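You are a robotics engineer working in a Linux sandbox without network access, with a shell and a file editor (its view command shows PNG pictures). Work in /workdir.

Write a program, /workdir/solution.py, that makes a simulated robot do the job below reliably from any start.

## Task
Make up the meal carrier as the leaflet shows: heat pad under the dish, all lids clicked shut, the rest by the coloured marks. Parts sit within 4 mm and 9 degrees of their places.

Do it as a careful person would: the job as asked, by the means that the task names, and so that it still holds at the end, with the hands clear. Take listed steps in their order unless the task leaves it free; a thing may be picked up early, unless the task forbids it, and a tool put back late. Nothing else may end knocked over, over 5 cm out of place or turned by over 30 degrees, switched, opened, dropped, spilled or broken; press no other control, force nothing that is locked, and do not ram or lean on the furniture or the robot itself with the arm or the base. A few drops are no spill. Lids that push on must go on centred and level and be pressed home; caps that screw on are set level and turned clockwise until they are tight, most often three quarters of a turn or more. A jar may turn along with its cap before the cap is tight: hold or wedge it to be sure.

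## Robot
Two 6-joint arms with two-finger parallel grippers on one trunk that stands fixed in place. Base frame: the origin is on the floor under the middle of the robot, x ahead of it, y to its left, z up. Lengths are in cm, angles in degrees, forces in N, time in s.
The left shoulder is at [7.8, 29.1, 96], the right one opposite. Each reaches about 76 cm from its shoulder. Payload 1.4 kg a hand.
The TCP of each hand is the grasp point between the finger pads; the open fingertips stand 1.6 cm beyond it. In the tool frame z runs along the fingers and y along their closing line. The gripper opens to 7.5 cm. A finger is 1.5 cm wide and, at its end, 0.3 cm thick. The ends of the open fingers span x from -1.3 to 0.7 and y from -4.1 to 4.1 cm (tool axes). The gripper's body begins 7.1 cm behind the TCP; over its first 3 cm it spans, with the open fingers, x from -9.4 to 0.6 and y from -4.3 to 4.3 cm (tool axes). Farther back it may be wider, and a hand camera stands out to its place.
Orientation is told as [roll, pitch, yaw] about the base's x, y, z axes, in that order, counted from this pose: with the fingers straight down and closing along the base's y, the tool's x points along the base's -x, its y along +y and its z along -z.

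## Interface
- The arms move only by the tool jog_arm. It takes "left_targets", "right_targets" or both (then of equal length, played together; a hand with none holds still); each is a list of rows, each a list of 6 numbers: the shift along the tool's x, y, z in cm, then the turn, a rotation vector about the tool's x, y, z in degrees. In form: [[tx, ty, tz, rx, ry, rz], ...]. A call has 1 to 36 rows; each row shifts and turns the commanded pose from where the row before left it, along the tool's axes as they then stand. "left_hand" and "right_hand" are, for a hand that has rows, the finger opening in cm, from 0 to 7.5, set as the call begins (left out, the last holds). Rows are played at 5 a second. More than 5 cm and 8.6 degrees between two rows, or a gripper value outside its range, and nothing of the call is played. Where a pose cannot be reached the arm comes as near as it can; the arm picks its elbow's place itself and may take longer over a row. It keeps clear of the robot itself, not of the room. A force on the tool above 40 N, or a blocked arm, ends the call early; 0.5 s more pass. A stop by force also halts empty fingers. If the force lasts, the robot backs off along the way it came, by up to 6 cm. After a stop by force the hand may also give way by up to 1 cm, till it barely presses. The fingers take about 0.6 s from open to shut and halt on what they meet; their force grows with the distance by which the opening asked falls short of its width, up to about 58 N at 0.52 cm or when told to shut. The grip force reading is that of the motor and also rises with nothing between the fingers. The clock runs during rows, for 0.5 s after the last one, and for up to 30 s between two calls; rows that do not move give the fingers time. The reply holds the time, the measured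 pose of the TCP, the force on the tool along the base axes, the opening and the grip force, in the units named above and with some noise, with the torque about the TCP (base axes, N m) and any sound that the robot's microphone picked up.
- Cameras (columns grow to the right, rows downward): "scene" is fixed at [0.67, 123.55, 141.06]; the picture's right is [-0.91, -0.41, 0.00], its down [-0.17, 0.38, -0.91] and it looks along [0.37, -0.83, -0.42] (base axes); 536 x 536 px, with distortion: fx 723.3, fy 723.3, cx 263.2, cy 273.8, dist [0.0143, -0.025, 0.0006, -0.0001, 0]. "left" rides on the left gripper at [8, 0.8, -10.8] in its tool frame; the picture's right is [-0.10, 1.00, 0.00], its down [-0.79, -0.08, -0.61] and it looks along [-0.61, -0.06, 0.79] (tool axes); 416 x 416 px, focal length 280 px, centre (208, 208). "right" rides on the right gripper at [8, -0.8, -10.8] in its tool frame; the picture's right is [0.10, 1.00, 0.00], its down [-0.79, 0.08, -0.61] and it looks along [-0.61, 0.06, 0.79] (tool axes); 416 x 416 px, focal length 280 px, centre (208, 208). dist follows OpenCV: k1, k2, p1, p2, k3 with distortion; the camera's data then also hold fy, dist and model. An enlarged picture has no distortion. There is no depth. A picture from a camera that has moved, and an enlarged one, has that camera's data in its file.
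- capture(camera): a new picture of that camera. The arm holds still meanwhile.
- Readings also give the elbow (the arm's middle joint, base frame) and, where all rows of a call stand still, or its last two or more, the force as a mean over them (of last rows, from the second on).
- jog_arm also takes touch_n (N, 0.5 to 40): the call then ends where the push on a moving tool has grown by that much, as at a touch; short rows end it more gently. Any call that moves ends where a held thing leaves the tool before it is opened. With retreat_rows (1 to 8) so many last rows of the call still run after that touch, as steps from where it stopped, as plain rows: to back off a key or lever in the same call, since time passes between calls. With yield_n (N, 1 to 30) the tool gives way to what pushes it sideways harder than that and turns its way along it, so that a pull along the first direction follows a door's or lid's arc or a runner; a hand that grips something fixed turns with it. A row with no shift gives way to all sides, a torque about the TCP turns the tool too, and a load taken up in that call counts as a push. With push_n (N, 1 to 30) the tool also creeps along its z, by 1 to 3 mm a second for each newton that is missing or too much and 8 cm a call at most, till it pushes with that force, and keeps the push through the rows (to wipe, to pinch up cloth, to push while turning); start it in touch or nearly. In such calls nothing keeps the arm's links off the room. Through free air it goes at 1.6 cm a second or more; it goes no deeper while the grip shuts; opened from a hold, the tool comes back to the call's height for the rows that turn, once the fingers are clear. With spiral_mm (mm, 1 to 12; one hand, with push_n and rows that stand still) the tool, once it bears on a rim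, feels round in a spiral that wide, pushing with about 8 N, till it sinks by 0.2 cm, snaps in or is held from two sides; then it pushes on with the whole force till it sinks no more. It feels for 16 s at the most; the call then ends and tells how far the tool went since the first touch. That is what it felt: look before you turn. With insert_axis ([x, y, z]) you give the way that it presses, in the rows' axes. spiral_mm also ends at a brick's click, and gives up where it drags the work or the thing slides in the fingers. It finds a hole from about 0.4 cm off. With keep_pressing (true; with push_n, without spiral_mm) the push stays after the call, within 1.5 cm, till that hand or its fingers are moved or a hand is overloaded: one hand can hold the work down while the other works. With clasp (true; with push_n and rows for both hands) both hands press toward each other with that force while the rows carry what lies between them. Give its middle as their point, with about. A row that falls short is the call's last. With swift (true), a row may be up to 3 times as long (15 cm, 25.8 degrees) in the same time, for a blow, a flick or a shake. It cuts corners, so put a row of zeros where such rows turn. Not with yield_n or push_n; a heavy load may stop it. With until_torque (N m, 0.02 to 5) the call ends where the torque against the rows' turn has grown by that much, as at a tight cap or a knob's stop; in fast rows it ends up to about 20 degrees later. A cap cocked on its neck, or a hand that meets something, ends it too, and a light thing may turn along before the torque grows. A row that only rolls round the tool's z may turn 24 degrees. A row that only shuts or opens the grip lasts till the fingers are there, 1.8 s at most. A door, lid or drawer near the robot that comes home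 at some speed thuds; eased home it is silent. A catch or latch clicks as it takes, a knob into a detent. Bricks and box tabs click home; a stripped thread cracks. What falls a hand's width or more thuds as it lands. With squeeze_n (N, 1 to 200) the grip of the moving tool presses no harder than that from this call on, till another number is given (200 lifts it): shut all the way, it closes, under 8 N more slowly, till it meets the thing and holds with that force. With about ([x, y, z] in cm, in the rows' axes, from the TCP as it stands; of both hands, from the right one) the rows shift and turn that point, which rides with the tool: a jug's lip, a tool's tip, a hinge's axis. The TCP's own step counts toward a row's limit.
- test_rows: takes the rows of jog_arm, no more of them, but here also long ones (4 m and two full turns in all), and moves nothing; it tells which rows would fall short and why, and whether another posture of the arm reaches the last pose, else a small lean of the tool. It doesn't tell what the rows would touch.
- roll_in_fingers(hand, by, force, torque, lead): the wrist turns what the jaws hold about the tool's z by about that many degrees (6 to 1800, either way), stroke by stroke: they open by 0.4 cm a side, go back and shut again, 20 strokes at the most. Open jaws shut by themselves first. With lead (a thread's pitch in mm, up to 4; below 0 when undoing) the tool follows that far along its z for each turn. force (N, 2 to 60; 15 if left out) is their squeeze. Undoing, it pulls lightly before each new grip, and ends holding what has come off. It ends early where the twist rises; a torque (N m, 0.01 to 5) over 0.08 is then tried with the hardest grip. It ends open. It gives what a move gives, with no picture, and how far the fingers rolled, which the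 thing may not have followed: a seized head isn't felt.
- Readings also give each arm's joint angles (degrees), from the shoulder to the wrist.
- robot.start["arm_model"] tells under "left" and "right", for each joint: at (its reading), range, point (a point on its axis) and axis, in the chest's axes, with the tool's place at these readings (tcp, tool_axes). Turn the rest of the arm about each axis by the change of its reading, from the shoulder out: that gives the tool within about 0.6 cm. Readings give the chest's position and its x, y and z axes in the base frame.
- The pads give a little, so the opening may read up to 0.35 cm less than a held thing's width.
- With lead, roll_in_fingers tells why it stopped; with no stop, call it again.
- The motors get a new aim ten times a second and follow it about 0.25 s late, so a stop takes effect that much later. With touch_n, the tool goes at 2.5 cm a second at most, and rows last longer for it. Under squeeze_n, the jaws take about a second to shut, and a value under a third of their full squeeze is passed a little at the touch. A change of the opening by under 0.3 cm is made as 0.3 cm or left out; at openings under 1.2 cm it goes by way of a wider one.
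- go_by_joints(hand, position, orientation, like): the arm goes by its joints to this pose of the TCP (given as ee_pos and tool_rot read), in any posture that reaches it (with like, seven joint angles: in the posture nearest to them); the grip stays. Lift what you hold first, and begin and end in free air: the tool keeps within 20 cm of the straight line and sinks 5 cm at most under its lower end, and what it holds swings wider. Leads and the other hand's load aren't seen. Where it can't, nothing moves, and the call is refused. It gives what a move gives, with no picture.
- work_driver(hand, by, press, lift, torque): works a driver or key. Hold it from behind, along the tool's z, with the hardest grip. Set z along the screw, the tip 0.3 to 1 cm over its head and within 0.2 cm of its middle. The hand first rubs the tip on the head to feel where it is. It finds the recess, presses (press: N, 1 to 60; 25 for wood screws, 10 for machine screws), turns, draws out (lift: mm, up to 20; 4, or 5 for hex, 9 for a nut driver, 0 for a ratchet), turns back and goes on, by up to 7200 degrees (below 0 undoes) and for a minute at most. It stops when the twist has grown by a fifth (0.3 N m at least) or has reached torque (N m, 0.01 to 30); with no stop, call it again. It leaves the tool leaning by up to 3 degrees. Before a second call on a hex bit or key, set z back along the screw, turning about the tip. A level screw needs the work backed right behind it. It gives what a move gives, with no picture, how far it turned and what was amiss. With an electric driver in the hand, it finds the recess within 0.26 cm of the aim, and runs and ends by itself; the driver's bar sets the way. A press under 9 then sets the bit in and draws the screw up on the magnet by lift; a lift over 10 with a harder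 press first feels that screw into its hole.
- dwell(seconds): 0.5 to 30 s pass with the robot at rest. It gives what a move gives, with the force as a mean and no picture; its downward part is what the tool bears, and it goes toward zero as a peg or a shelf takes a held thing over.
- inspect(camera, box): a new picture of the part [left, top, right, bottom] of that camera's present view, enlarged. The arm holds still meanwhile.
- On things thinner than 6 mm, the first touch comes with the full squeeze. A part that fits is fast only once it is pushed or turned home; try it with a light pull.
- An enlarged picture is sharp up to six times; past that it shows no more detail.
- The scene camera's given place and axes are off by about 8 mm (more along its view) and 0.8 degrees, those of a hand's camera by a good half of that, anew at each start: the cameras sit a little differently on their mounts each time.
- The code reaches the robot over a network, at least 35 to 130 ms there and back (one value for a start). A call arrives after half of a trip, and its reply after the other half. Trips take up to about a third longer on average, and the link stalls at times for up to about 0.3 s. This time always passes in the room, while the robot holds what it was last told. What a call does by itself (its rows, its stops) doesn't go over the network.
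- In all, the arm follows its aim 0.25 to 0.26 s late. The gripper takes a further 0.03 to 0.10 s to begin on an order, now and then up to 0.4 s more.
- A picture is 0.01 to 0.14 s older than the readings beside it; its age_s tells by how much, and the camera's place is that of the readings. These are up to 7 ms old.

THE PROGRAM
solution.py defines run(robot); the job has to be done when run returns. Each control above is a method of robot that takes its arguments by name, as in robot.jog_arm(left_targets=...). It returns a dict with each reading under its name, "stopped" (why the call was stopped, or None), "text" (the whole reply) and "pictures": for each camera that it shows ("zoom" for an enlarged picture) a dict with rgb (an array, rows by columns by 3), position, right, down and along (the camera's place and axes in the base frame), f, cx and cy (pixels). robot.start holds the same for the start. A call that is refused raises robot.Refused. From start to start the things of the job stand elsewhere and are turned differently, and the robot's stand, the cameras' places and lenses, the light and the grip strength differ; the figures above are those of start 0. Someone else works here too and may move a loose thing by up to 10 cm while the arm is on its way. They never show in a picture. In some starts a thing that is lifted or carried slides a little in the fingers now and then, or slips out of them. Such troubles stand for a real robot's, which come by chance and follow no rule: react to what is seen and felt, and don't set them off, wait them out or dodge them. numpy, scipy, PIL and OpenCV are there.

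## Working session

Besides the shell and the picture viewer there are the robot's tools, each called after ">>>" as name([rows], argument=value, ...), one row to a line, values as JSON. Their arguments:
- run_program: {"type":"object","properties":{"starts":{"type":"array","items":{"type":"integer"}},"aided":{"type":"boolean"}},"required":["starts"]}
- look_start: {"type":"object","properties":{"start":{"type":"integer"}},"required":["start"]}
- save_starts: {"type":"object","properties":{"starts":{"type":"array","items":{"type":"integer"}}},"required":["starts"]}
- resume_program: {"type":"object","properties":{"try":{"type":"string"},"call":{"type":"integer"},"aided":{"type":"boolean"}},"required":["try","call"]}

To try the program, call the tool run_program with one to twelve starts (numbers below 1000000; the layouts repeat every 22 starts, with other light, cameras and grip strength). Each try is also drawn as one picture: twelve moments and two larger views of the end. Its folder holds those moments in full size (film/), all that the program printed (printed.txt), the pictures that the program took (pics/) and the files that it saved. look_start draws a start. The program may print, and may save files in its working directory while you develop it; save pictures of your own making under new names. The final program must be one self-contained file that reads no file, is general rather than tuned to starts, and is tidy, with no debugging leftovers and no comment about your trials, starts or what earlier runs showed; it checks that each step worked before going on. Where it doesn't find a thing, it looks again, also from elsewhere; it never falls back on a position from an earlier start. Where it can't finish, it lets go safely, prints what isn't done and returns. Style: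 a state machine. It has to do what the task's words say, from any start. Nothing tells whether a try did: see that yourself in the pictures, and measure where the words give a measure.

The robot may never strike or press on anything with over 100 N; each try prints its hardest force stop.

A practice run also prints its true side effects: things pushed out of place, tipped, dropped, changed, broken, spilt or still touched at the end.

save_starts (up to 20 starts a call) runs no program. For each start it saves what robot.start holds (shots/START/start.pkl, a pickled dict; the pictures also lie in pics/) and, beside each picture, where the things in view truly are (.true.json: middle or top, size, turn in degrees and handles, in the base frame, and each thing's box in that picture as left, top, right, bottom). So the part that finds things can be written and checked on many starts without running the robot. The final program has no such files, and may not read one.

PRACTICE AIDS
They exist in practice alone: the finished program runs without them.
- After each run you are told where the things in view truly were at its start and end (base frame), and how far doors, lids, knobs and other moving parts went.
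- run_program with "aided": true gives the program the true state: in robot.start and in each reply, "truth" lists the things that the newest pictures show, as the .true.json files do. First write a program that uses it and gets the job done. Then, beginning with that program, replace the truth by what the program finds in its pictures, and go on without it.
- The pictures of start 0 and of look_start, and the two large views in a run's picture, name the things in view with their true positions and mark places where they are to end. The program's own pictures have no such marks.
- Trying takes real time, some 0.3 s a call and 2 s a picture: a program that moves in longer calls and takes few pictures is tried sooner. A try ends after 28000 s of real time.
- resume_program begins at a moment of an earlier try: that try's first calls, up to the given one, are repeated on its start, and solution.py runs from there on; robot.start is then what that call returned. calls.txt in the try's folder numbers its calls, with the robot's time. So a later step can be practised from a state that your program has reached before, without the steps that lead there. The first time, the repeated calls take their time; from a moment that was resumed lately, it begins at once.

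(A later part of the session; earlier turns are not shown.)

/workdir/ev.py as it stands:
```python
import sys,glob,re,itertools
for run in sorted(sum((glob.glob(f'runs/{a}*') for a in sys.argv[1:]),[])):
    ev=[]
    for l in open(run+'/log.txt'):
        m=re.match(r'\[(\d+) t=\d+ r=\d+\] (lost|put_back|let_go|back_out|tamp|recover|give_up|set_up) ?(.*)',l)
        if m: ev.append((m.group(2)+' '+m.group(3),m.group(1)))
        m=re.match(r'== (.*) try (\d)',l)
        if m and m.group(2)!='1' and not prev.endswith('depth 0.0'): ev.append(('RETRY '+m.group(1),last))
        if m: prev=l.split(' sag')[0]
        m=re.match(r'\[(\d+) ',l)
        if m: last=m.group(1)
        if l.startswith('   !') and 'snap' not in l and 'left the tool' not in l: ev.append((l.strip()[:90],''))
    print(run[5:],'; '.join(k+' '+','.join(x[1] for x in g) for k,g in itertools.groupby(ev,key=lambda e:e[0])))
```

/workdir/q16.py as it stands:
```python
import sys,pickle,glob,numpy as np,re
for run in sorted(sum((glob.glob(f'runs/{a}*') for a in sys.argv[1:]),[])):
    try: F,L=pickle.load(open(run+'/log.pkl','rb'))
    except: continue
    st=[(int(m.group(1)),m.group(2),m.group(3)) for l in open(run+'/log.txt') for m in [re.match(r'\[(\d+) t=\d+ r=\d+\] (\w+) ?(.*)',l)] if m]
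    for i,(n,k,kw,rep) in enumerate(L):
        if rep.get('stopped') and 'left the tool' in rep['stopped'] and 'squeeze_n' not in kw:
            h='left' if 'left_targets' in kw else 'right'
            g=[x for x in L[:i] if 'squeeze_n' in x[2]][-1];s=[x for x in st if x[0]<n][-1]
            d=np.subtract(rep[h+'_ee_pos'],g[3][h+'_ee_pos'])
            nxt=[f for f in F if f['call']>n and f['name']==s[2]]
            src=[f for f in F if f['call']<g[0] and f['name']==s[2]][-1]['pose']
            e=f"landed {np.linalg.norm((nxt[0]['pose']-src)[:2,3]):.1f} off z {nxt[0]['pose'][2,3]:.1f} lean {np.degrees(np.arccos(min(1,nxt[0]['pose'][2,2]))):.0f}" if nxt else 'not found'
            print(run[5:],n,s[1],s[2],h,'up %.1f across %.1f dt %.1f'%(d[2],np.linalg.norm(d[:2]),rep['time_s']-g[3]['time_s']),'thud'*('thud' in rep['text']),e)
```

>>> run_program(starts=[34,39,40,41,42,43,46,47,49,50,51,52])

```text
start 34: the program ran to its end; ended at 1345 s after 770 calls; force stops 0; side effects: none; picture: runs/035_start34/film.png
truly, at the start (base frame, cm): meal carrier middle [51.8, 5.4, 77.8], turned -91.0 degrees; heat pad middle [63.8, 33.1, 77.2], turned -91.0 degrees; dinner dish middle [43.1, 33.5, 78.7], turned -91.0 degrees; finger roll middle [62.2, 45.5, 78.4], turned -91.0 degrees; easy grip fork middle [46.8, 48.2, 77.4], turned -1.0 degrees; easy grip spoon middle [46.7, 43.0, 77.4], turned -1.0 degrees; soup pot middle [48.9, -27.6, 78.9], turned -91.0 degrees; pea pot middle [48.8, -35.9, 78.9], turned -91.0 degrees; custard pot middle [49.0, -19.3, 78.9], turned -91.0 degrees; feeding cup middle [57.1, -36.0, 80.4], turned -91.0 degrees; drinking straw middle [64.5, -36.8, 83.1], turned -91.0 degrees; butter portion middle [56.5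, -18.7, 77.3], turned -91.0 degrees; jam portion middle [63.3, -18.8, 77.3], turned -91.0 degrees; little salt pot middle [60.4, -22.9, 78.6], turned -91.0 degrees; little pepper pot middle [64.6, -26.0, 78.6], turned -91.0 degrees; diet peg middle [64.6, -31.3, 78.3], turned -91.0 degrees
truly, at the end (base frame, cm): meal carrier middle [51.8, 5.4, 77.8], turned -91.0 degrees; dinner dish middle [51.1, 15.6, 80.5], turned -91.0 degrees; finger roll middle [50.9, 4.6, 80.4], turned -91.0 degrees; easy grip fork middle [42.3, 14.2, 79.8], turned -90.0 degrees; easy grip spoon middle [42.0, -3.3, 79.8], turned -90.0 degrees; soup pot middle [60.7, 18.9, 79.9], turned -31.0 degrees; pea pot middle [60.8, 10.6, 79.9], turned -40.0 degrees; custard pot middle [60.6, 2.4, 79.9], turned -47.0 degrees; feeding cup middle [60.5, -7.2, 81.0], turned -59.0 degrees; drinking straw middle [60.4, -7.2, 84.3], turned -62.0 degrees; butter portion middle [53.6, -2.8, 79.7], turned -97.0 degrees; jam portion middle [48.0, -2.7, 79.7], turned -98.0 degrees; little salt pot middle [54.5, -9.4, 80.2], turned -103.0 degrees; little pepper pot middle [50.9, -9.4, 80.2], turned -70.0 degrees; diet peg middle [46.9, -9.3, 79.7], turned -74.0 degrees; dish lid middle [51.1, 15.6, 83.6], turned 89.0 degrees
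END 770 1345.2 2256 tries 11111221131111111111 not done 0 []

start 39: the program ran to its end; ended at 1195 s after 650 calls; force stops 0; side effects: none; picture: runs/035_start39/film.png
truly, at the start (base frame, cm): meal carrier middle [48.2, 8.9, 77.8], turned -91.0 degrees; heat pad middle [60.3, 36.6, 77.2], turned -91.0 degrees; dinner dish middle [39.6, 37.1, 78.7], turned -91.0 degrees; finger roll middle [58.7, 49.0, 78.4], turned -91.0 degrees; easy grip fork middle [43.2, 51.7, 77.4], turned -1.0 degrees; easy grip spoon middle [43.2, 46.5, 77.4], turned -1.0 degrees; soup pot middle [45.4, -24.1, 78.9], turned -91.0 degrees; pea pot middle [45.3, -32.4, 78.9], turned -91.0 degrees; custard pot middle [45.5, -15.8, 78.9], turned -91.0 degrees; feeding cup middle [53.6, -32.5, 80.4], turned -91.0 degrees; drinking straw middle [61.0, -33.2, 83.1], turned -91.0 degrees; butter portion middle [53.0, -15.2, 77.3], turned -91.0 degrees; jam portion middle [59.8, -15.2, 77.3], turned -91.0 degrees; little salt pot middle [56.9, -19.4, 78.6], turned -91.0 degrees; little pepper pot middle [61.0, -22.4, 78.6], turned -91.0 degrees; diet peg middle [61.1, -27.7, 78.3], turned -91.0 degrees
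truly, at the end (base frame, cm): meal carrier middle [48.2, 8.9, 77.8], turned -91.0 degrees; dinner dish middle [47.5, 19.2, 80.5], turned -91.0 degrees; finger roll middle [47.4, 8.3, 80.4], turned -90.0 degrees; easy grip fork middle [38.7, 17.7, 79.8], turned -90.0 degrees; easy grip spoon middle [38.4, 0.2, 79.8], turned -90.0 degrees; soup pot middle [57.3, 22.3, 79.9], turned -58.0 degrees; pea pot middle [57.2, 14.2, 79.9], turned -37.0 degrees; custard pot middle [57.0, 5.8, 79.9], turned -59.0 degrees; feeding cup middle [57.0, -3.6, 81.0], turned -59.0 degrees; drinking straw middle [56.9, -3.7, 84.3], turned -64.0 degrees; butter portion middle [50.0, 0.7, 79.7], turned -101.0 degrees; jam portion middle [44.3, 0.8, 79.7], turned -98.0 degrees; little salt pot middle [51.2, -5.9, 80.2], turned -110.0 degrees; little pepper pot middle [47.3, -5.8, 80.2], turned -61.0 degrees; diet peg middle [43.3, -5.8, 79.7], turned -57.0 degrees; dish lid middle [47.5, 19.2, 83.6], turned 89.0 degrees
END 650 1194.6 1964 tries 11111211111111111111 not done 0 []

start 40: the program ran to its end; ended at 1235 s after 681 calls; force stops 0; side effects: none; picture: runs/035_start40/film.png
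truly, at the start (base frame, cm): meal carrier middle [51.8, 5.4, 77.8], turned -91.0 degrees; heat pad middle [63.8, 33.1, 77.2], turned -91.0 degrees; dinner dish middle [43.1, 33.5, 78.7], turned -91.0 degrees; finger roll middle [62.3, 45.5, 78.4], turned -91.0 degrees; easy grip fork middle [46.8, 48.2, 77.4], turned -1.0 degrees; easy grip spoon middle [46.7, 43.0, 77.4], turned -1.0 degrees; soup pot middle [48.9, -27.6, 78.9], turned -91.0 degrees; pea pot middle [48.8, -35.9, 78.9], turned -91.0 degrees; custard pot middle [49.0, -19.3, 78.9], turned -91.0 degrees; feeding cup middle [57.1, -36.0, 80.4], turned -91.0 degrees; drinking straw middle [64.5, -36.8, 83.1], turned -91.0 degrees; butter portion middle [56.5, -18.7, 77.3], turned -91.0 degrees; jam portion middle [63.3, -18.8, 77.3], turned -91.0 degrees; little salt pot middle [60.4, -23.0, 78.6], turned -91.0 degrees; little pepper pot middle [64.6, -26.0, 78.6], turned -91.0 degrees; diet peg middle [64.6, -31.3, 78.3], turned -91.0 degrees
truly, at the end (base frame, cm): meal carrier middle [51.8, 5.4, 77.8], turned -91.0 degrees; dinner dish middle [51.1, 15.6, 80.5], turned -91.0 degrees; finger roll middle [50.9, 4.7, 80.4], turned -91.0 degrees; easy grip fork middle [42.3, 14.2, 79.8], turned -90.0 degrees; easy grip spoon middle [42.0, -3.4, 79.8], turned -89.0 degrees; soup pot middle [60.8, 18.8, 79.9], turned -21.0 degrees; pea pot middle [60.8, 10.5, 79.9], turned -28.0 degrees; custard pot middle [60.5, 2.3, 79.9], turned -79.0 degrees; feeding cup middle [60.4, -7.3, 81.0], turned -54.0 degrees; drinking straw middle [60.3, -7.3, 84.3], turned -59.0 degrees; butter portion middle [53.5, -2.8, 79.7], turned -98.0 degrees; jam portion middle [47.8, -2.8, 79.7], turned -94.0 degrees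; little salt pot middle [54.5, -9.4, 80.2], turned -106.0 degrees; little pepper pot middle [50.9, -9.3, 80.2], turned -62.0 degrees; diet peg middle [46.9, -9.3, 79.7], turned -61.0 degrees; dish lid middle [51.1, 15.6, 83.6], turned 89.0 degrees
END 681 1235.1 2036 tries 11111221111111111111 not done 0 []

start 41: the program ran to its end; ended at 1213 s after 639 calls; force stops 0; side effects: none; picture: runs/035_start41/film.png
truly, at the start (base frame, cm): meal carrier middle [51.8, 5.4, 77.8], turned -91.0 degrees; heat pad middle [63.8, 33.1, 77.2], turned -91.0 degrees; dinner dish middle [43.1, 33.5, 78.7], turned -91.0 degrees; finger roll middle [62.3, 45.5, 78.4], turned -91.0 degrees; easy grip fork middle [46.8, 48.2, 77.4], turned -1.0 degrees; easy grip spoon middle [46.7, 43.0, 77.4], turned -1.0 degrees; soup pot middle [48.9, -27.6, 78.9], turned -91.0 degrees; pea pot middle [48.8, -35.9, 78.9], turned -91.0 degrees; custard pot middle [49.0, -19.3, 78.9], turned -91.0 degrees; feeding cup middle [57.1, -36.0, 80.4], turned -91.0 degrees; drinking straw middle [64.5, -36.8, 83.1], turned -91.0 degrees; butter portion middle [56.5, -18.7, 77.3], turned -91.0 degrees; jam portion middle [63.3, -18.8, 77.3], turned -91.0 degrees; little salt pot middle [60.4, -23.0, 78.6], turned -91.0 degrees; little pepper pot middle [64.6, -26.0, 78.6], turned -91.0 degrees; diet peg middle [64.6, -31.3, 78.3], turned -91.0 degrees
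truly, at the end (base frame, cm): meal carrier middle [51.8, 5.4, 77.8], turned -91.0 degrees; dinner dish middle [51.1, 15.6, 80.5], turned -91.0 degrees; finger roll middle [50.8, 4.6, 80.4], turned -90.0 degrees; easy grip fork middle [42.3, 14.2, 79.8], turned -90.0 degrees; easy grip spoon middle [42.0, -3.4, 79.8], turned -90.0 degrees; soup pot middle [60.8, 18.8, 79.9], turned -36.0 degrees; pea pot middle [60.8, 10.5, 79.9], turned -36.0 degrees; custard pot middle [60.7, 2.4, 79.9], turned -60.0 degrees; feeding cup middle [60.5, -7.2, 81.0], turned -57.0 degrees; drinking straw middle [60.6, -7.1, 84.2], turned -67.0 degrees; butter portion middle [53.6, -2.8, 79.7], turned -98.0 degrees; jam portion middle [48.0, -2.7, 79.7], turned -88.0 degrees; little salt pot middle [54.6, -9.3, 80.2], turned -93.0 degrees; little pepper pot middle [50.9, -9.4, 80.2], turned -73.0 degrees; diet peg middle [46.8, -9.3, 79.7], turned -72.0 degrees; dish lid middle [51.1, 15.6, 83.6], turned 89.0 degrees
END 639 1212.7 2008 tries 11111221111111211111 not done 0 []

start 42: the program ran to its end; ended at 1266 s after 700 calls; force stops 0; side effects: none; picture: runs/035_start42/film.png
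truly, at the start (base frame, cm): meal carrier middle [51.8, 5.4, 77.8], turned -91.0 degrees; heat pad middle [63.8, 33.1, 77.2], turned -91.0 degrees; dinner dish middle [43.1, 33.5, 78.7], turned -91.0 degrees; finger roll middle [62.2, 45.5, 78.4], turned -91.0 degrees; easy grip fork middle [46.8, 48.2, 77.4], turned -1.0 degrees; easy grip spoon middle [46.7, 43.0, 77.4], turned -1.0 degrees; soup pot middle [48.9, -27.6, 78.9], turned -91.0 degrees; pea pot middle [48.8, -35.9, 78.9], turned -91.0 degrees; custard pot middle [49.0, -19.3, 78.9], turned -91.0 degrees; feeding cup middle [57.1, -36.0, 80.4], turned -91.0 degrees; drinking straw middle [64.5, -36.8, 83.1], turned -91.0 degrees; butter portion middle [56.5, -18.7, 77.3], turned -91.0 degrees; jam portion middle [63.3, -18.8, 77.3], turned -91.0 degrees; little salt pot middle [60.4, -22.9, 78.6], turned -91.0 degrees; little pepper pot middle [64.6, -26.0, 78.6], turned -91.0 degrees; diet peg middle [64.6, -31.3, 78.3], turned -91.0 degrees
truly, at the end (base frame, cm): meal carrier middle [51.8, 5.4, 77.8], turned -91.0 degrees; dinner dish middle [51.1, 15.7, 80.5], turned -91.0 degrees; finger roll middle [50.9, 4.6, 80.4], turned -91.0 degrees; easy grip fork middle [42.3, 14.1, 79.8], turned -90.0 degrees; easy grip spoon middle [42.1, -3.4, 79.8], turned -91.0 degrees; soup pot middle [60.9, 18.8, 79.9], turned -29.0 degrees; pea pot middle [60.6, 10.6, 79.9], turned -38.0 degrees; custard pot middle [60.6, 2.3, 79.9], turned -78.0 degrees; feeding cup middle [60.4, -7.2, 81.0], turned -61.0 degrees; drinking straw middle [60.4, -7.3, 84.2], turned -60.0 degrees; butter portion middle [53.6, -2.7, 79.7], turned -95.0 degrees; jam portion middle [48.0, -2.8, 79.7], turned -97.0 degrees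; little salt pot middle [54.6, -9.4, 80.2], turned -104.0 degrees; little pepper pot middle [50.8, -9.3, 80.2], turned -65.0 degrees; diet peg middle [46.8, -9.3, 79.7], turned -59.0 degrees; dish lid middle [51.1, 15.7, 83.6], turned 90.0 degrees
END 700 1265.9 2058 tries 11111222111111111111 not done 0 []

start 43: the program ran to its end; ended at 1399 s after 802 calls; force stops 0; side effects: none; picture: runs/035_start43/film.png
truly, at the start (base frame, cm): meal carrier middle [51.8, 5.4, 77.8], turned -91.0 degrees; heat pad middle [63.8, 33.1, 77.2], turned -91.0 degrees; dinner dish middle [43.1, 33.5, 78.7], turned -91.0 degrees; finger roll middle [62.2, 45.5, 78.4], turned -91.0 degrees; easy grip fork middle [46.8, 48.2, 77.4], turned -1.0 degrees; easy grip spoon middle [46.7, 43.0, 77.4], turned -1.0 degrees; soup pot middle [48.9, -27.6, 78.9], turned -91.0 degrees; pea pot middle [48.8, -35.9, 78.9], turned -91.0 degrees; custard pot middle [49.0, -19.3, 78.9], turned -91.0 degrees; feeding cup middle [57.1, -36.0, 80.4], turned -91.0 degrees; drinking straw middle [64.5, -36.8, 83.1], turned -91.0 degrees; butter portion middle [56.5, -18.7, 77.3], turned -91.0 degrees; jam portion middle [63.3, -18.8, 77.3], turned -91.0 degrees; little salt pot middle [60.4, -22.9, 78.6], turned -91.0 degrees; little pepper pot middle [64.6, -26.0, 78.6], turned -91.0 degrees; diet peg middle [64.6, -31.3, 78.3], turned -91.0 degrees
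truly, at the end (base frame, cm): meal carrier middle [51.8, 5.4, 77.8], turned -91.0 degrees; heat pad middle [50.8, 15.7, 77.4], turned 89.0 degrees; dinner dish middle [51.1, 15.6, 80.5], turned -91.0 degrees; finger roll middle [50.9, 4.7, 80.4], turned -91.0 degrees; easy grip fork middle [42.3, 14.3, 79.8], turned -90.0 degrees; easy grip spoon middle [42.0, -3.3, 79.8], turned -91.0 degrees; soup pot middle [60.9, 18.8, 79.9], turned -33.0 degrees; pea pot middle [60.8, 10.5, 79.9], turned -43.0 degrees; custard pot middle [60.7, 2.4, 79.9], turned -57.0 degrees; feeding cup middle [60.6, -7.2, 81.0], turned -61.0 degrees; drinking straw middle [60.6, -7.2, 84.2], turned -58.0 degrees; butter portion middle [53.6, -2.9, 79.7], turned -99.0 degrees; jam portion middle [48.0, -2.7, 79.7], turned -99.0 degrees; little salt pot middle [54.7, -9.4, 80.2], turned -97.0 degrees; little pepper pot middle [50.8, -9.3, 80.2], turned -66.0 degrees; diet peg middle [46.9, -9.3, 79.7], turned -79.0 degrees
END 802 1398.9 2301 tries 11111221111111111111 not done 0 []

start 46: the program ran to its end; ended at 1187 s after 679 calls; force stops 0; side effects: none; picture: runs/035_start46/film.png
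truly, at the start (base frame, cm): meal carrier middle [48.2, 8.9, 77.8], turned -91.0 degrees; heat pad middle [60.3, 36.6, 77.2], turned -91.0 degrees; dinner dish middle [39.6, 37.0, 78.7], turned -91.0 degrees; finger roll middle [58.7, 49.0, 78.4], turned -91.0 degrees; easy grip fork middle [43.3, 51.7, 77.4], turned -1.0 degrees; easy grip spoon middle [43.2, 46.5, 77.4], turned -1.0 degrees; soup pot middle [45.4, -24.1, 78.9], turned -91.0 degrees; pea pot middle [45.3, -32.4, 78.9], turned -91.0 degrees; custard pot middle [45.5, -15.8, 78.9], turned -91.0 degrees; feeding cup middle [53.6, -32.5, 80.4], turned -91.0 degrees; drinking straw middle [61.0, -33.3, 83.1], turned -91.0 degrees; butter portion middle [53.0, -15.2, 77.3], turned -91.0 degrees; jam portion middle [59.8, -15.3, 77.3], turned -91.0 degrees; little salt pot middle [56.9, -19.4, 78.6], turned -91.0 degrees; little pepper pot middle [61.0, -22.5, 78.6], turned -91.0 degrees; diet peg middle [61.1, -27.8, 78.3], turned -91.0 degrees
truly, at the end (base frame, cm): meal carrier middle [48.2, 8.9, 77.8], turned -91.0 degrees; dinner dish middle [47.5, 19.1, 80.5], turned -91.0 degrees; finger roll middle [47.3, 8.2, 80.4], turned -91.0 degrees; easy grip fork middle [38.7, 17.7, 79.8], turned -92.0 degrees; easy grip spoon middle [38.5, 0.1, 79.8], turned -91.0 degrees; soup pot middle [57.4, 22.2, 79.9], turned -33.0 degrees; pea pot middle [57.2, 14.1, 79.9], turned -27.0 degrees; custard pot middle [57.1, 6.0, 79.9], turned -67.0 degrees; feeding cup middle [57.0, -3.6, 81.0], turned -58.0 degrees; drinking straw middle [56.9, -3.6, 84.2], turned -63.0 degrees; butter portion middle [50.0, 0.7, 79.7], turned -102.0 degrees; jam portion middle [44.4, 0.8, 79.7], turned -90.0 degrees;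 little salt pot middle [50.9, -5.9, 80.2], turned -104.0 degrees; little pepper pot middle [47.3, -5.8, 80.2], turned -61.0 degrees; diet peg middle [43.3, -5.8, 79.7], turned -79.0 degrees; dish lid middle [47.5, 19.1, 83.6], turned 89.0 degrees
END 679 1187.3 1984 tries 11111221111111111111 not done 0 []

start 47: the program ran to its end; ended at 1405 s after 827 calls; force stops 0; side effects: none; picture: runs/035_start47/film.png
truly, at the start (base frame, cm): meal carrier middle [51.8, 5.4, 77.8], turned -91.0 degrees; heat pad middle [63.8, 33.1, 77.2], turned -91.0 degrees; dinner dish middle [43.1, 33.5, 78.7], turned -91.0 degrees; finger roll middle [62.3, 45.5, 78.4], turned -91.0 degrees; easy grip fork middle [46.8, 48.2, 77.4], turned -1.0 degrees; easy grip spoon middle [46.7, 43.0, 77.4], turned -1.0 degrees; soup pot middle [48.9, -27.6, 78.9], turned -91.0 degrees; pea pot middle [48.8, -35.9, 78.9], turned -91.0 degrees; custard pot middle [49.0, -19.3, 78.9], turned -91.0 degrees; feeding cup middle [57.1, -36.0, 80.4], turned -91.0 degrees; drinking straw middle [64.5, -36.8, 83.1], turned -91.0 degrees; butter portion middle [56.5, -18.7, 77.3], turned -91.0 degrees; jam portion middle [63.3, -18.8, 77.3], turned -91.0 degrees; little salt pot middle [60.4, -23.0, 78.6], turned -91.0 degrees; little pepper pot middle [64.6, -26.0, 78.6], turned -91.0 degrees; diet peg middle [64.6, -31.3, 78.3], turned -91.0 degrees
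truly, at the end (base frame, cm): meal carrier middle [51.8, 5.4, 77.8], turned -91.0 degrees; dinner dish middle [51.1, 15.6, 80.5], turned -91.0 degrees; finger roll middle [50.8, 4.7, 80.4], turned -91.0 degrees; easy grip fork middle [42.2, 14.2, 79.8], turned -91.0 degrees; easy grip spoon middle [42.0, -3.5, 79.8], turned -91.0 degrees; soup pot middle [60.8, 18.7, 79.9], turned -26.0 degrees; pea pot middle [60.8, 10.5, 79.9], turned -34.0 degrees; custard pot middle [60.5, 2.5, 79.9], turned -78.0 degrees; feeding cup middle [60.6, -7.2, 81.0], turned -58.0 degrees; drinking straw middle [60.6, -7.2, 84.2], turned -57.0 degrees; butter portion middle [53.6, -2.8, 79.7], turned -99.0 degrees; jam portion middle [47.9, -2.7, 79.7], turned -103.0 degrees; little salt pot middle [54.6, -9.5, 80.2], turned -95.0 degrees; little pepper pot middle [50.9, -9.4, 80.2], turned -62.0 degrees; diet peg middle [46.7, -9.3, 79.7], turned -64.0 degrees; dish lid middle [51.1, 15.6, 83.6], turned 90.0 degrees
END 827 1405.4 2373 tries 11211221211111111111 not done 0 []

start 49: the program ran to its end; ended at 1188 s after 645 calls; force stops 0; side effects: none; picture: runs/035_start49/film.png
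truly, at the start (base frame, cm): meal carrier middle [48.2, 8.9, 77.8], turned -91.0 degrees; heat pad middle [60.3, 36.6, 77.2], turned -91.0 degrees; dinner dish middle [39.6, 37.0, 78.7], turned -91.0 degrees; finger roll middle [58.7, 49.0, 78.4], turned -91.0 degrees; easy grip fork middle [43.3, 51.7, 77.4], turned -1.0 degrees; easy grip spoon middle [43.2, 46.5, 77.4], turned -1.0 degrees; soup pot middle [45.4, -24.1, 78.9], turned -91.0 degrees; pea pot middle [45.3, -32.4, 78.9], turned -91.0 degrees; custard pot middle [45.5, -15.8, 78.9], turned -91.0 degrees; feeding cup middle [53.6, -32.5, 80.4], turned -91.0 degrees; drinking straw middle [61.0, -33.3, 83.1], turned -91.0 degrees; butter portion middle [53.0, -15.2, 77.3], turned -91.0 degrees; jam portion middle [59.8, -15.3, 77.3], turned -91.0 degrees; little salt pot middle [56.9, -19.4, 78.6], turned -91.0 degrees; little pepper pot middle [61.0, -22.5, 78.6], turned -91.0 degrees; diet peg middle [61.1, -27.8, 78.3], turned -91.0 degrees
truly, at the end (base frame, cm): meal carrier middle [48.3, 8.9, 77.8], turned -91.0 degrees; dinner dish middle [47.4, 19.1, 80.5], turned -90.0 degrees; finger roll middle [47.3, 8.3, 80.4], turned -93.0 degrees; easy grip fork middle [38.6, 17.8, 79.8], turned -91.0 degrees; easy grip spoon middle [38.5, 0.2, 79.8], turned -90.0 degrees; soup pot middle [57.4, 22.3, 79.9], turned -60.0 degrees; pea pot middle [57.2, 14.1, 79.9], turned -19.0 degrees; custard pot middle [57.2, 5.8, 79.9], turned -61.0 degrees; feeding cup middle [56.9, -3.7, 81.0], turned -62.0 degrees; drinking straw middle [56.9, -3.7, 84.3], turned -63.0 degrees; butter portion middle [50.0, 0.7, 79.7], turned -88.0 degrees; jam portion middle [44.3, 0.7, 79.7], turned -97.0 degrees; little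 salt pot middle [51.1, -5.8, 80.2], turned -108.0 degrees; little pepper pot middle [47.3, -5.9, 80.2], turned -62.0 degrees; diet peg middle [43.3, -5.8, 79.7], turned -98.0 degrees; dish lid middle [47.4, 19.1, 83.6], turned 90.0 degrees
END 645 1187.4 1981 tries 11111311121211111111 not done 0 []

start 50: the program ran to its end; ended at 1232 s after 676 calls; force stops 0; side effects: none; picture: runs/035_start50/film.png
truly, at the start (base frame, cm): meal carrier middle [51.8, 5.4, 77.8], turned -91.0 degrees; heat pad middle [63.8, 33.1, 77.2], turned -91.0 degrees; dinner dish middle [43.1, 33.5, 78.7], turned -91.0 degrees; finger roll middle [62.3, 45.5, 78.4], turned -91.0 degrees; easy grip fork middle [46.8, 48.2, 77.4], turned -1.0 degrees; easy grip spoon middle [46.7, 43.0, 77.4], turned -1.0 degrees; soup pot middle [48.9, -27.6, 78.9], turned -91.0 degrees; pea pot middle [48.8, -35.9, 78.9], turned -91.0 degrees; custard pot middle [49.0, -19.3, 78.9], turned -91.0 degrees; feeding cup middle [57.1, -36.0, 80.4], turned -91.0 degrees; drinking straw middle [64.5, -36.8, 83.1], turned -91.0 degrees; butter portion middle [56.5, -18.7, 77.3], turned -91.0 degrees; jam portion middle [63.3, -18.8, 77.3], turned -91.0 degrees; little salt pot middle [60.4, -23.0, 78.6], turned -91.0 degrees; little pepper pot middle [64.6, -26.0, 78.6], turned -91.0 degrees; diet peg middle [64.6, -31.3, 78.3], turned -91.0 degrees
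truly, at the end (base frame, cm): meal carrier middle [51.8, 5.4, 77.8], turned -91.0 degrees; dinner dish middle [51.0, 15.7, 80.5], turned -91.0 degrees; finger roll middle [50.7, 4.7, 80.4], turned -91.0 degrees; easy grip fork middle [42.2, 14.2, 79.8], turned -91.0 degrees; easy grip spoon middle [42.0, -3.4, 79.8], turned -89.0 degrees; soup pot middle [60.7, 18.7, 79.9], turned -32.0 degrees; pea pot middle [60.8, 10.5, 79.9], turned -31.0 degrees; custard pot middle [60.7, 2.3, 79.9], turned -56.0 degrees; feeding cup middle [60.5, -7.2, 81.0], turned -62.0 degrees; drinking straw middle [60.5, -7.2, 84.2], turned -60.0 degrees; butter portion middle [53.6, -2.8, 79.7], turned -98.0 degrees; jam portion middle [47.9, -2.8, 79.7], turned -90.0 degrees; little salt pot middle [54.7, -9.4, 80.2], turned -103.0 degrees; little pepper pot middle [50.9, -9.4, 80.2], turned -77.0 degrees; diet peg middle [46.8, -9.3, 79.7], turned -64.0 degrees; dish lid middle [51.0, 15.7, 83.6], turned 89.0 degrees
END 676 1231.5 2063 tries 11111221121111111111 not done 0 []

start 51: the program ran to its end; ended at 1171 s after 670 calls; force stops 0; side effects: none; picture: runs/035_start51/film.png
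truly, at the start (base frame, cm): meal carrier middle [48.2, 8.9, 77.8], turned -91.0 degrees; heat pad middle [60.3, 36.6, 77.2], turned -91.0 degrees; dinner dish middle [39.6, 37.1, 78.7], turned -91.0 degrees; finger roll middle [58.7, 49.0, 78.4], turned -91.0 degrees; easy grip fork middle [43.2, 51.7, 77.4], turned -1.0 degrees; easy grip spoon middle [43.2, 46.5, 77.4], turned -1.0 degrees; soup pot middle [45.4, -24.1, 78.9], turned -91.0 degrees; pea pot middle [45.3, -32.4, 78.9], turned -91.0 degrees; custard pot middle [45.5, -15.8, 78.9], turned -91.0 degrees; feeding cup middle [53.6, -32.5, 80.4], turned -91.0 degrees; drinking straw middle [61.0, -33.2, 83.1], turned -91.0 degrees; butter portion middle [53.0, -15.2, 77.3], turned -91.0 degrees; jam portion middle [59.8, -15.2, 77.3], turned -91.0 degrees; little salt pot middle [56.9, -19.4, 78.6], turned -91.0 degrees; little pepper pot middle [61.0, -22.4, 78.6], turned -91.0 degrees; diet peg middle [61.1, -27.7, 78.3], turned -91.0 degrees
truly, at the end (base frame, cm): meal carrier middle [48.2, 8.9, 77.8], turned -91.0 degrees; dinner dish middle [47.5, 19.1, 80.5], turned -91.0 degrees; finger roll middle [47.3, 8.2, 80.4], turned -91.0 degrees; easy grip fork middle [38.8, 17.7, 79.8], turned -90.0 degrees; easy grip spoon middle [38.5, 0.1, 79.8], turned -91.0 degrees; soup pot middle [57.2, 22.3, 79.9], turned -35.0 degrees; pea pot middle [57.2, 14.0, 79.9], turned -34.0 degrees; custard pot middle [57.1, 5.8, 79.9], turned -61.0 degrees; feeding cup middle [57.0, -3.6, 81.0], turned -64.0 degrees; drinking straw middle [57.0, -3.7, 84.2], turned -57.0 degrees; butter portion middle [50.1, 0.8, 79.7], turned -105.0 degrees; jam portion middle [44.4, 0.9, 79.7], turned -97.0 degrees;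 little salt pot middle [51.1, -5.8, 80.2], turned -90.0 degrees; little pepper pot middle [47.2, -5.9, 80.2], turned -76.0 degrees; diet peg middle [43.3, -5.7, 79.7], turned -82.0 degrees; dish lid middle [47.5, 19.1, 83.6], turned 90.0 degrees
END 670 1170.8 1950 tries 11111221111111111111 not done 0 []

start 52: the program ran to its end; ended at 1191 s after 684 calls; force stops 0; side effects: none; picture: runs/035_start52/film.png
truly, at the start (base frame, cm): meal carrier middle [51.8, 5.4, 77.8], turned -91.0 degrees; heat pad middle [63.8, 33.1, 77.2], turned -91.0 degrees; dinner dish middle [43.1, 33.5, 78.7], turned -91.0 degrees; finger roll middle [62.2, 45.5, 78.4], turned -91.0 degrees; easy grip fork middle [46.8, 48.2, 77.4], turned -1.0 degrees; easy grip spoon middle [46.7, 43.0, 77.4], turned -1.0 degrees; soup pot middle [48.9, -27.6, 78.9], turned -91.0 degrees; pea pot middle [48.8, -35.9, 78.9], turned -91.0 degrees; custard pot middle [49.0, -19.3, 78.9], turned -91.0 degrees; feeding cup middle [57.1, -36.0, 80.4], turned -91.0 degrees; drinking straw middle [64.5, -36.8, 83.1], turned -91.0 degrees; butter portion middle [56.5, -18.7, 77.3], turned -91.0 degrees; jam portion middle [63.3, -18.8, 77.3], turned -91.0 degrees; little salt pot middle [60.4, -22.9, 78.6], turned -91.0 degrees; little pepper pot middle [64.6, -26.0, 78.6], turned -91.0 degrees; diet peg middle [64.6, -31.3, 78.3], turned -91.0 degrees
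truly, at the end (base frame, cm): meal carrier middle [51.8, 5.4, 77.8], turned -91.0 degrees; dinner dish middle [51.1, 15.7, 80.5], turned -91.0 degrees; finger roll middle [50.8, 4.7, 80.4], turned -92.0 degrees; easy grip fork middle [42.3, 14.2, 79.8], turned -91.0 degrees; easy grip spoon middle [41.9, -3.3, 79.8], turned -91.0 degrees; soup pot middle [60.8, 18.8, 79.9], turned -38.0 degrees; pea pot middle [60.8, 10.5, 79.9], turned -37.0 degrees; custard pot middle [60.7, 2.3, 79.9], turned -53.0 degrees; feeding cup middle [60.5, -7.2, 81.0], turned -72.0 degrees; drinking straw middle [60.6, -7.2, 84.2], turned -67.0 degrees; butter portion middle [53.5, -2.7, 79.7], turned -98.0 degrees; jam portion middle [47.9, -2.7, 79.7], turned -102.0 degrees; little salt pot middle [54.7, -9.4, 80.2], turned -92.0 degrees; little pepper pot middle [50.9, -9.4, 80.2], turned -64.0 degrees; diet peg middle [46.7, -9.3, 79.7], turned -63.0 degrees; dish lid middle [51.1, 15.7, 83.6], turned 89.0 degrees
END 684 1190.8 1993 tries 11111221111111111111 not done 0 []
```

```bash
cd /workdir && python3 ev.py 035 | head -80; python3 q16.py 035
```

```text
035_start34 back_out snap lid 336,348; RETRY snap lid 369; back_out snap lid 429,444,460,472,487
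035_start39 back_out dish 112
035_start40 
035_start41 recover roll 480; back_out roll 481; let_go roll 482; lost roll 484; RETRY roll 484
035_start42 lost cup lid 316; RETRY cup lid 316
035_start43 back_out heat pad 86,100,118,131,143; back_out dish lid 239,252; back_out snap lid 495,508
035_start46 back_out soup pot 285
035_start47 RETRY dish lid 137; back_out dish lid 163; back_out snap lid 395,412,425,438,450,468; put_back snap lid 469; let_go snap lid 473; lost snap lid 475; RETRY snap lid 475
035_start49 lost pea pot 207; RETRY snap lid 342; RETRY straw 399
035_start50 back_out dish lid 134
035_start51 back_out heat pad 94; back_out butter 480,491
035_start52 back_out dish lid 140
035_start41 477 carry roll left up 6.0 across 42.6 dt 10.9  landed 42.5 off z -1.3 lean 0
```

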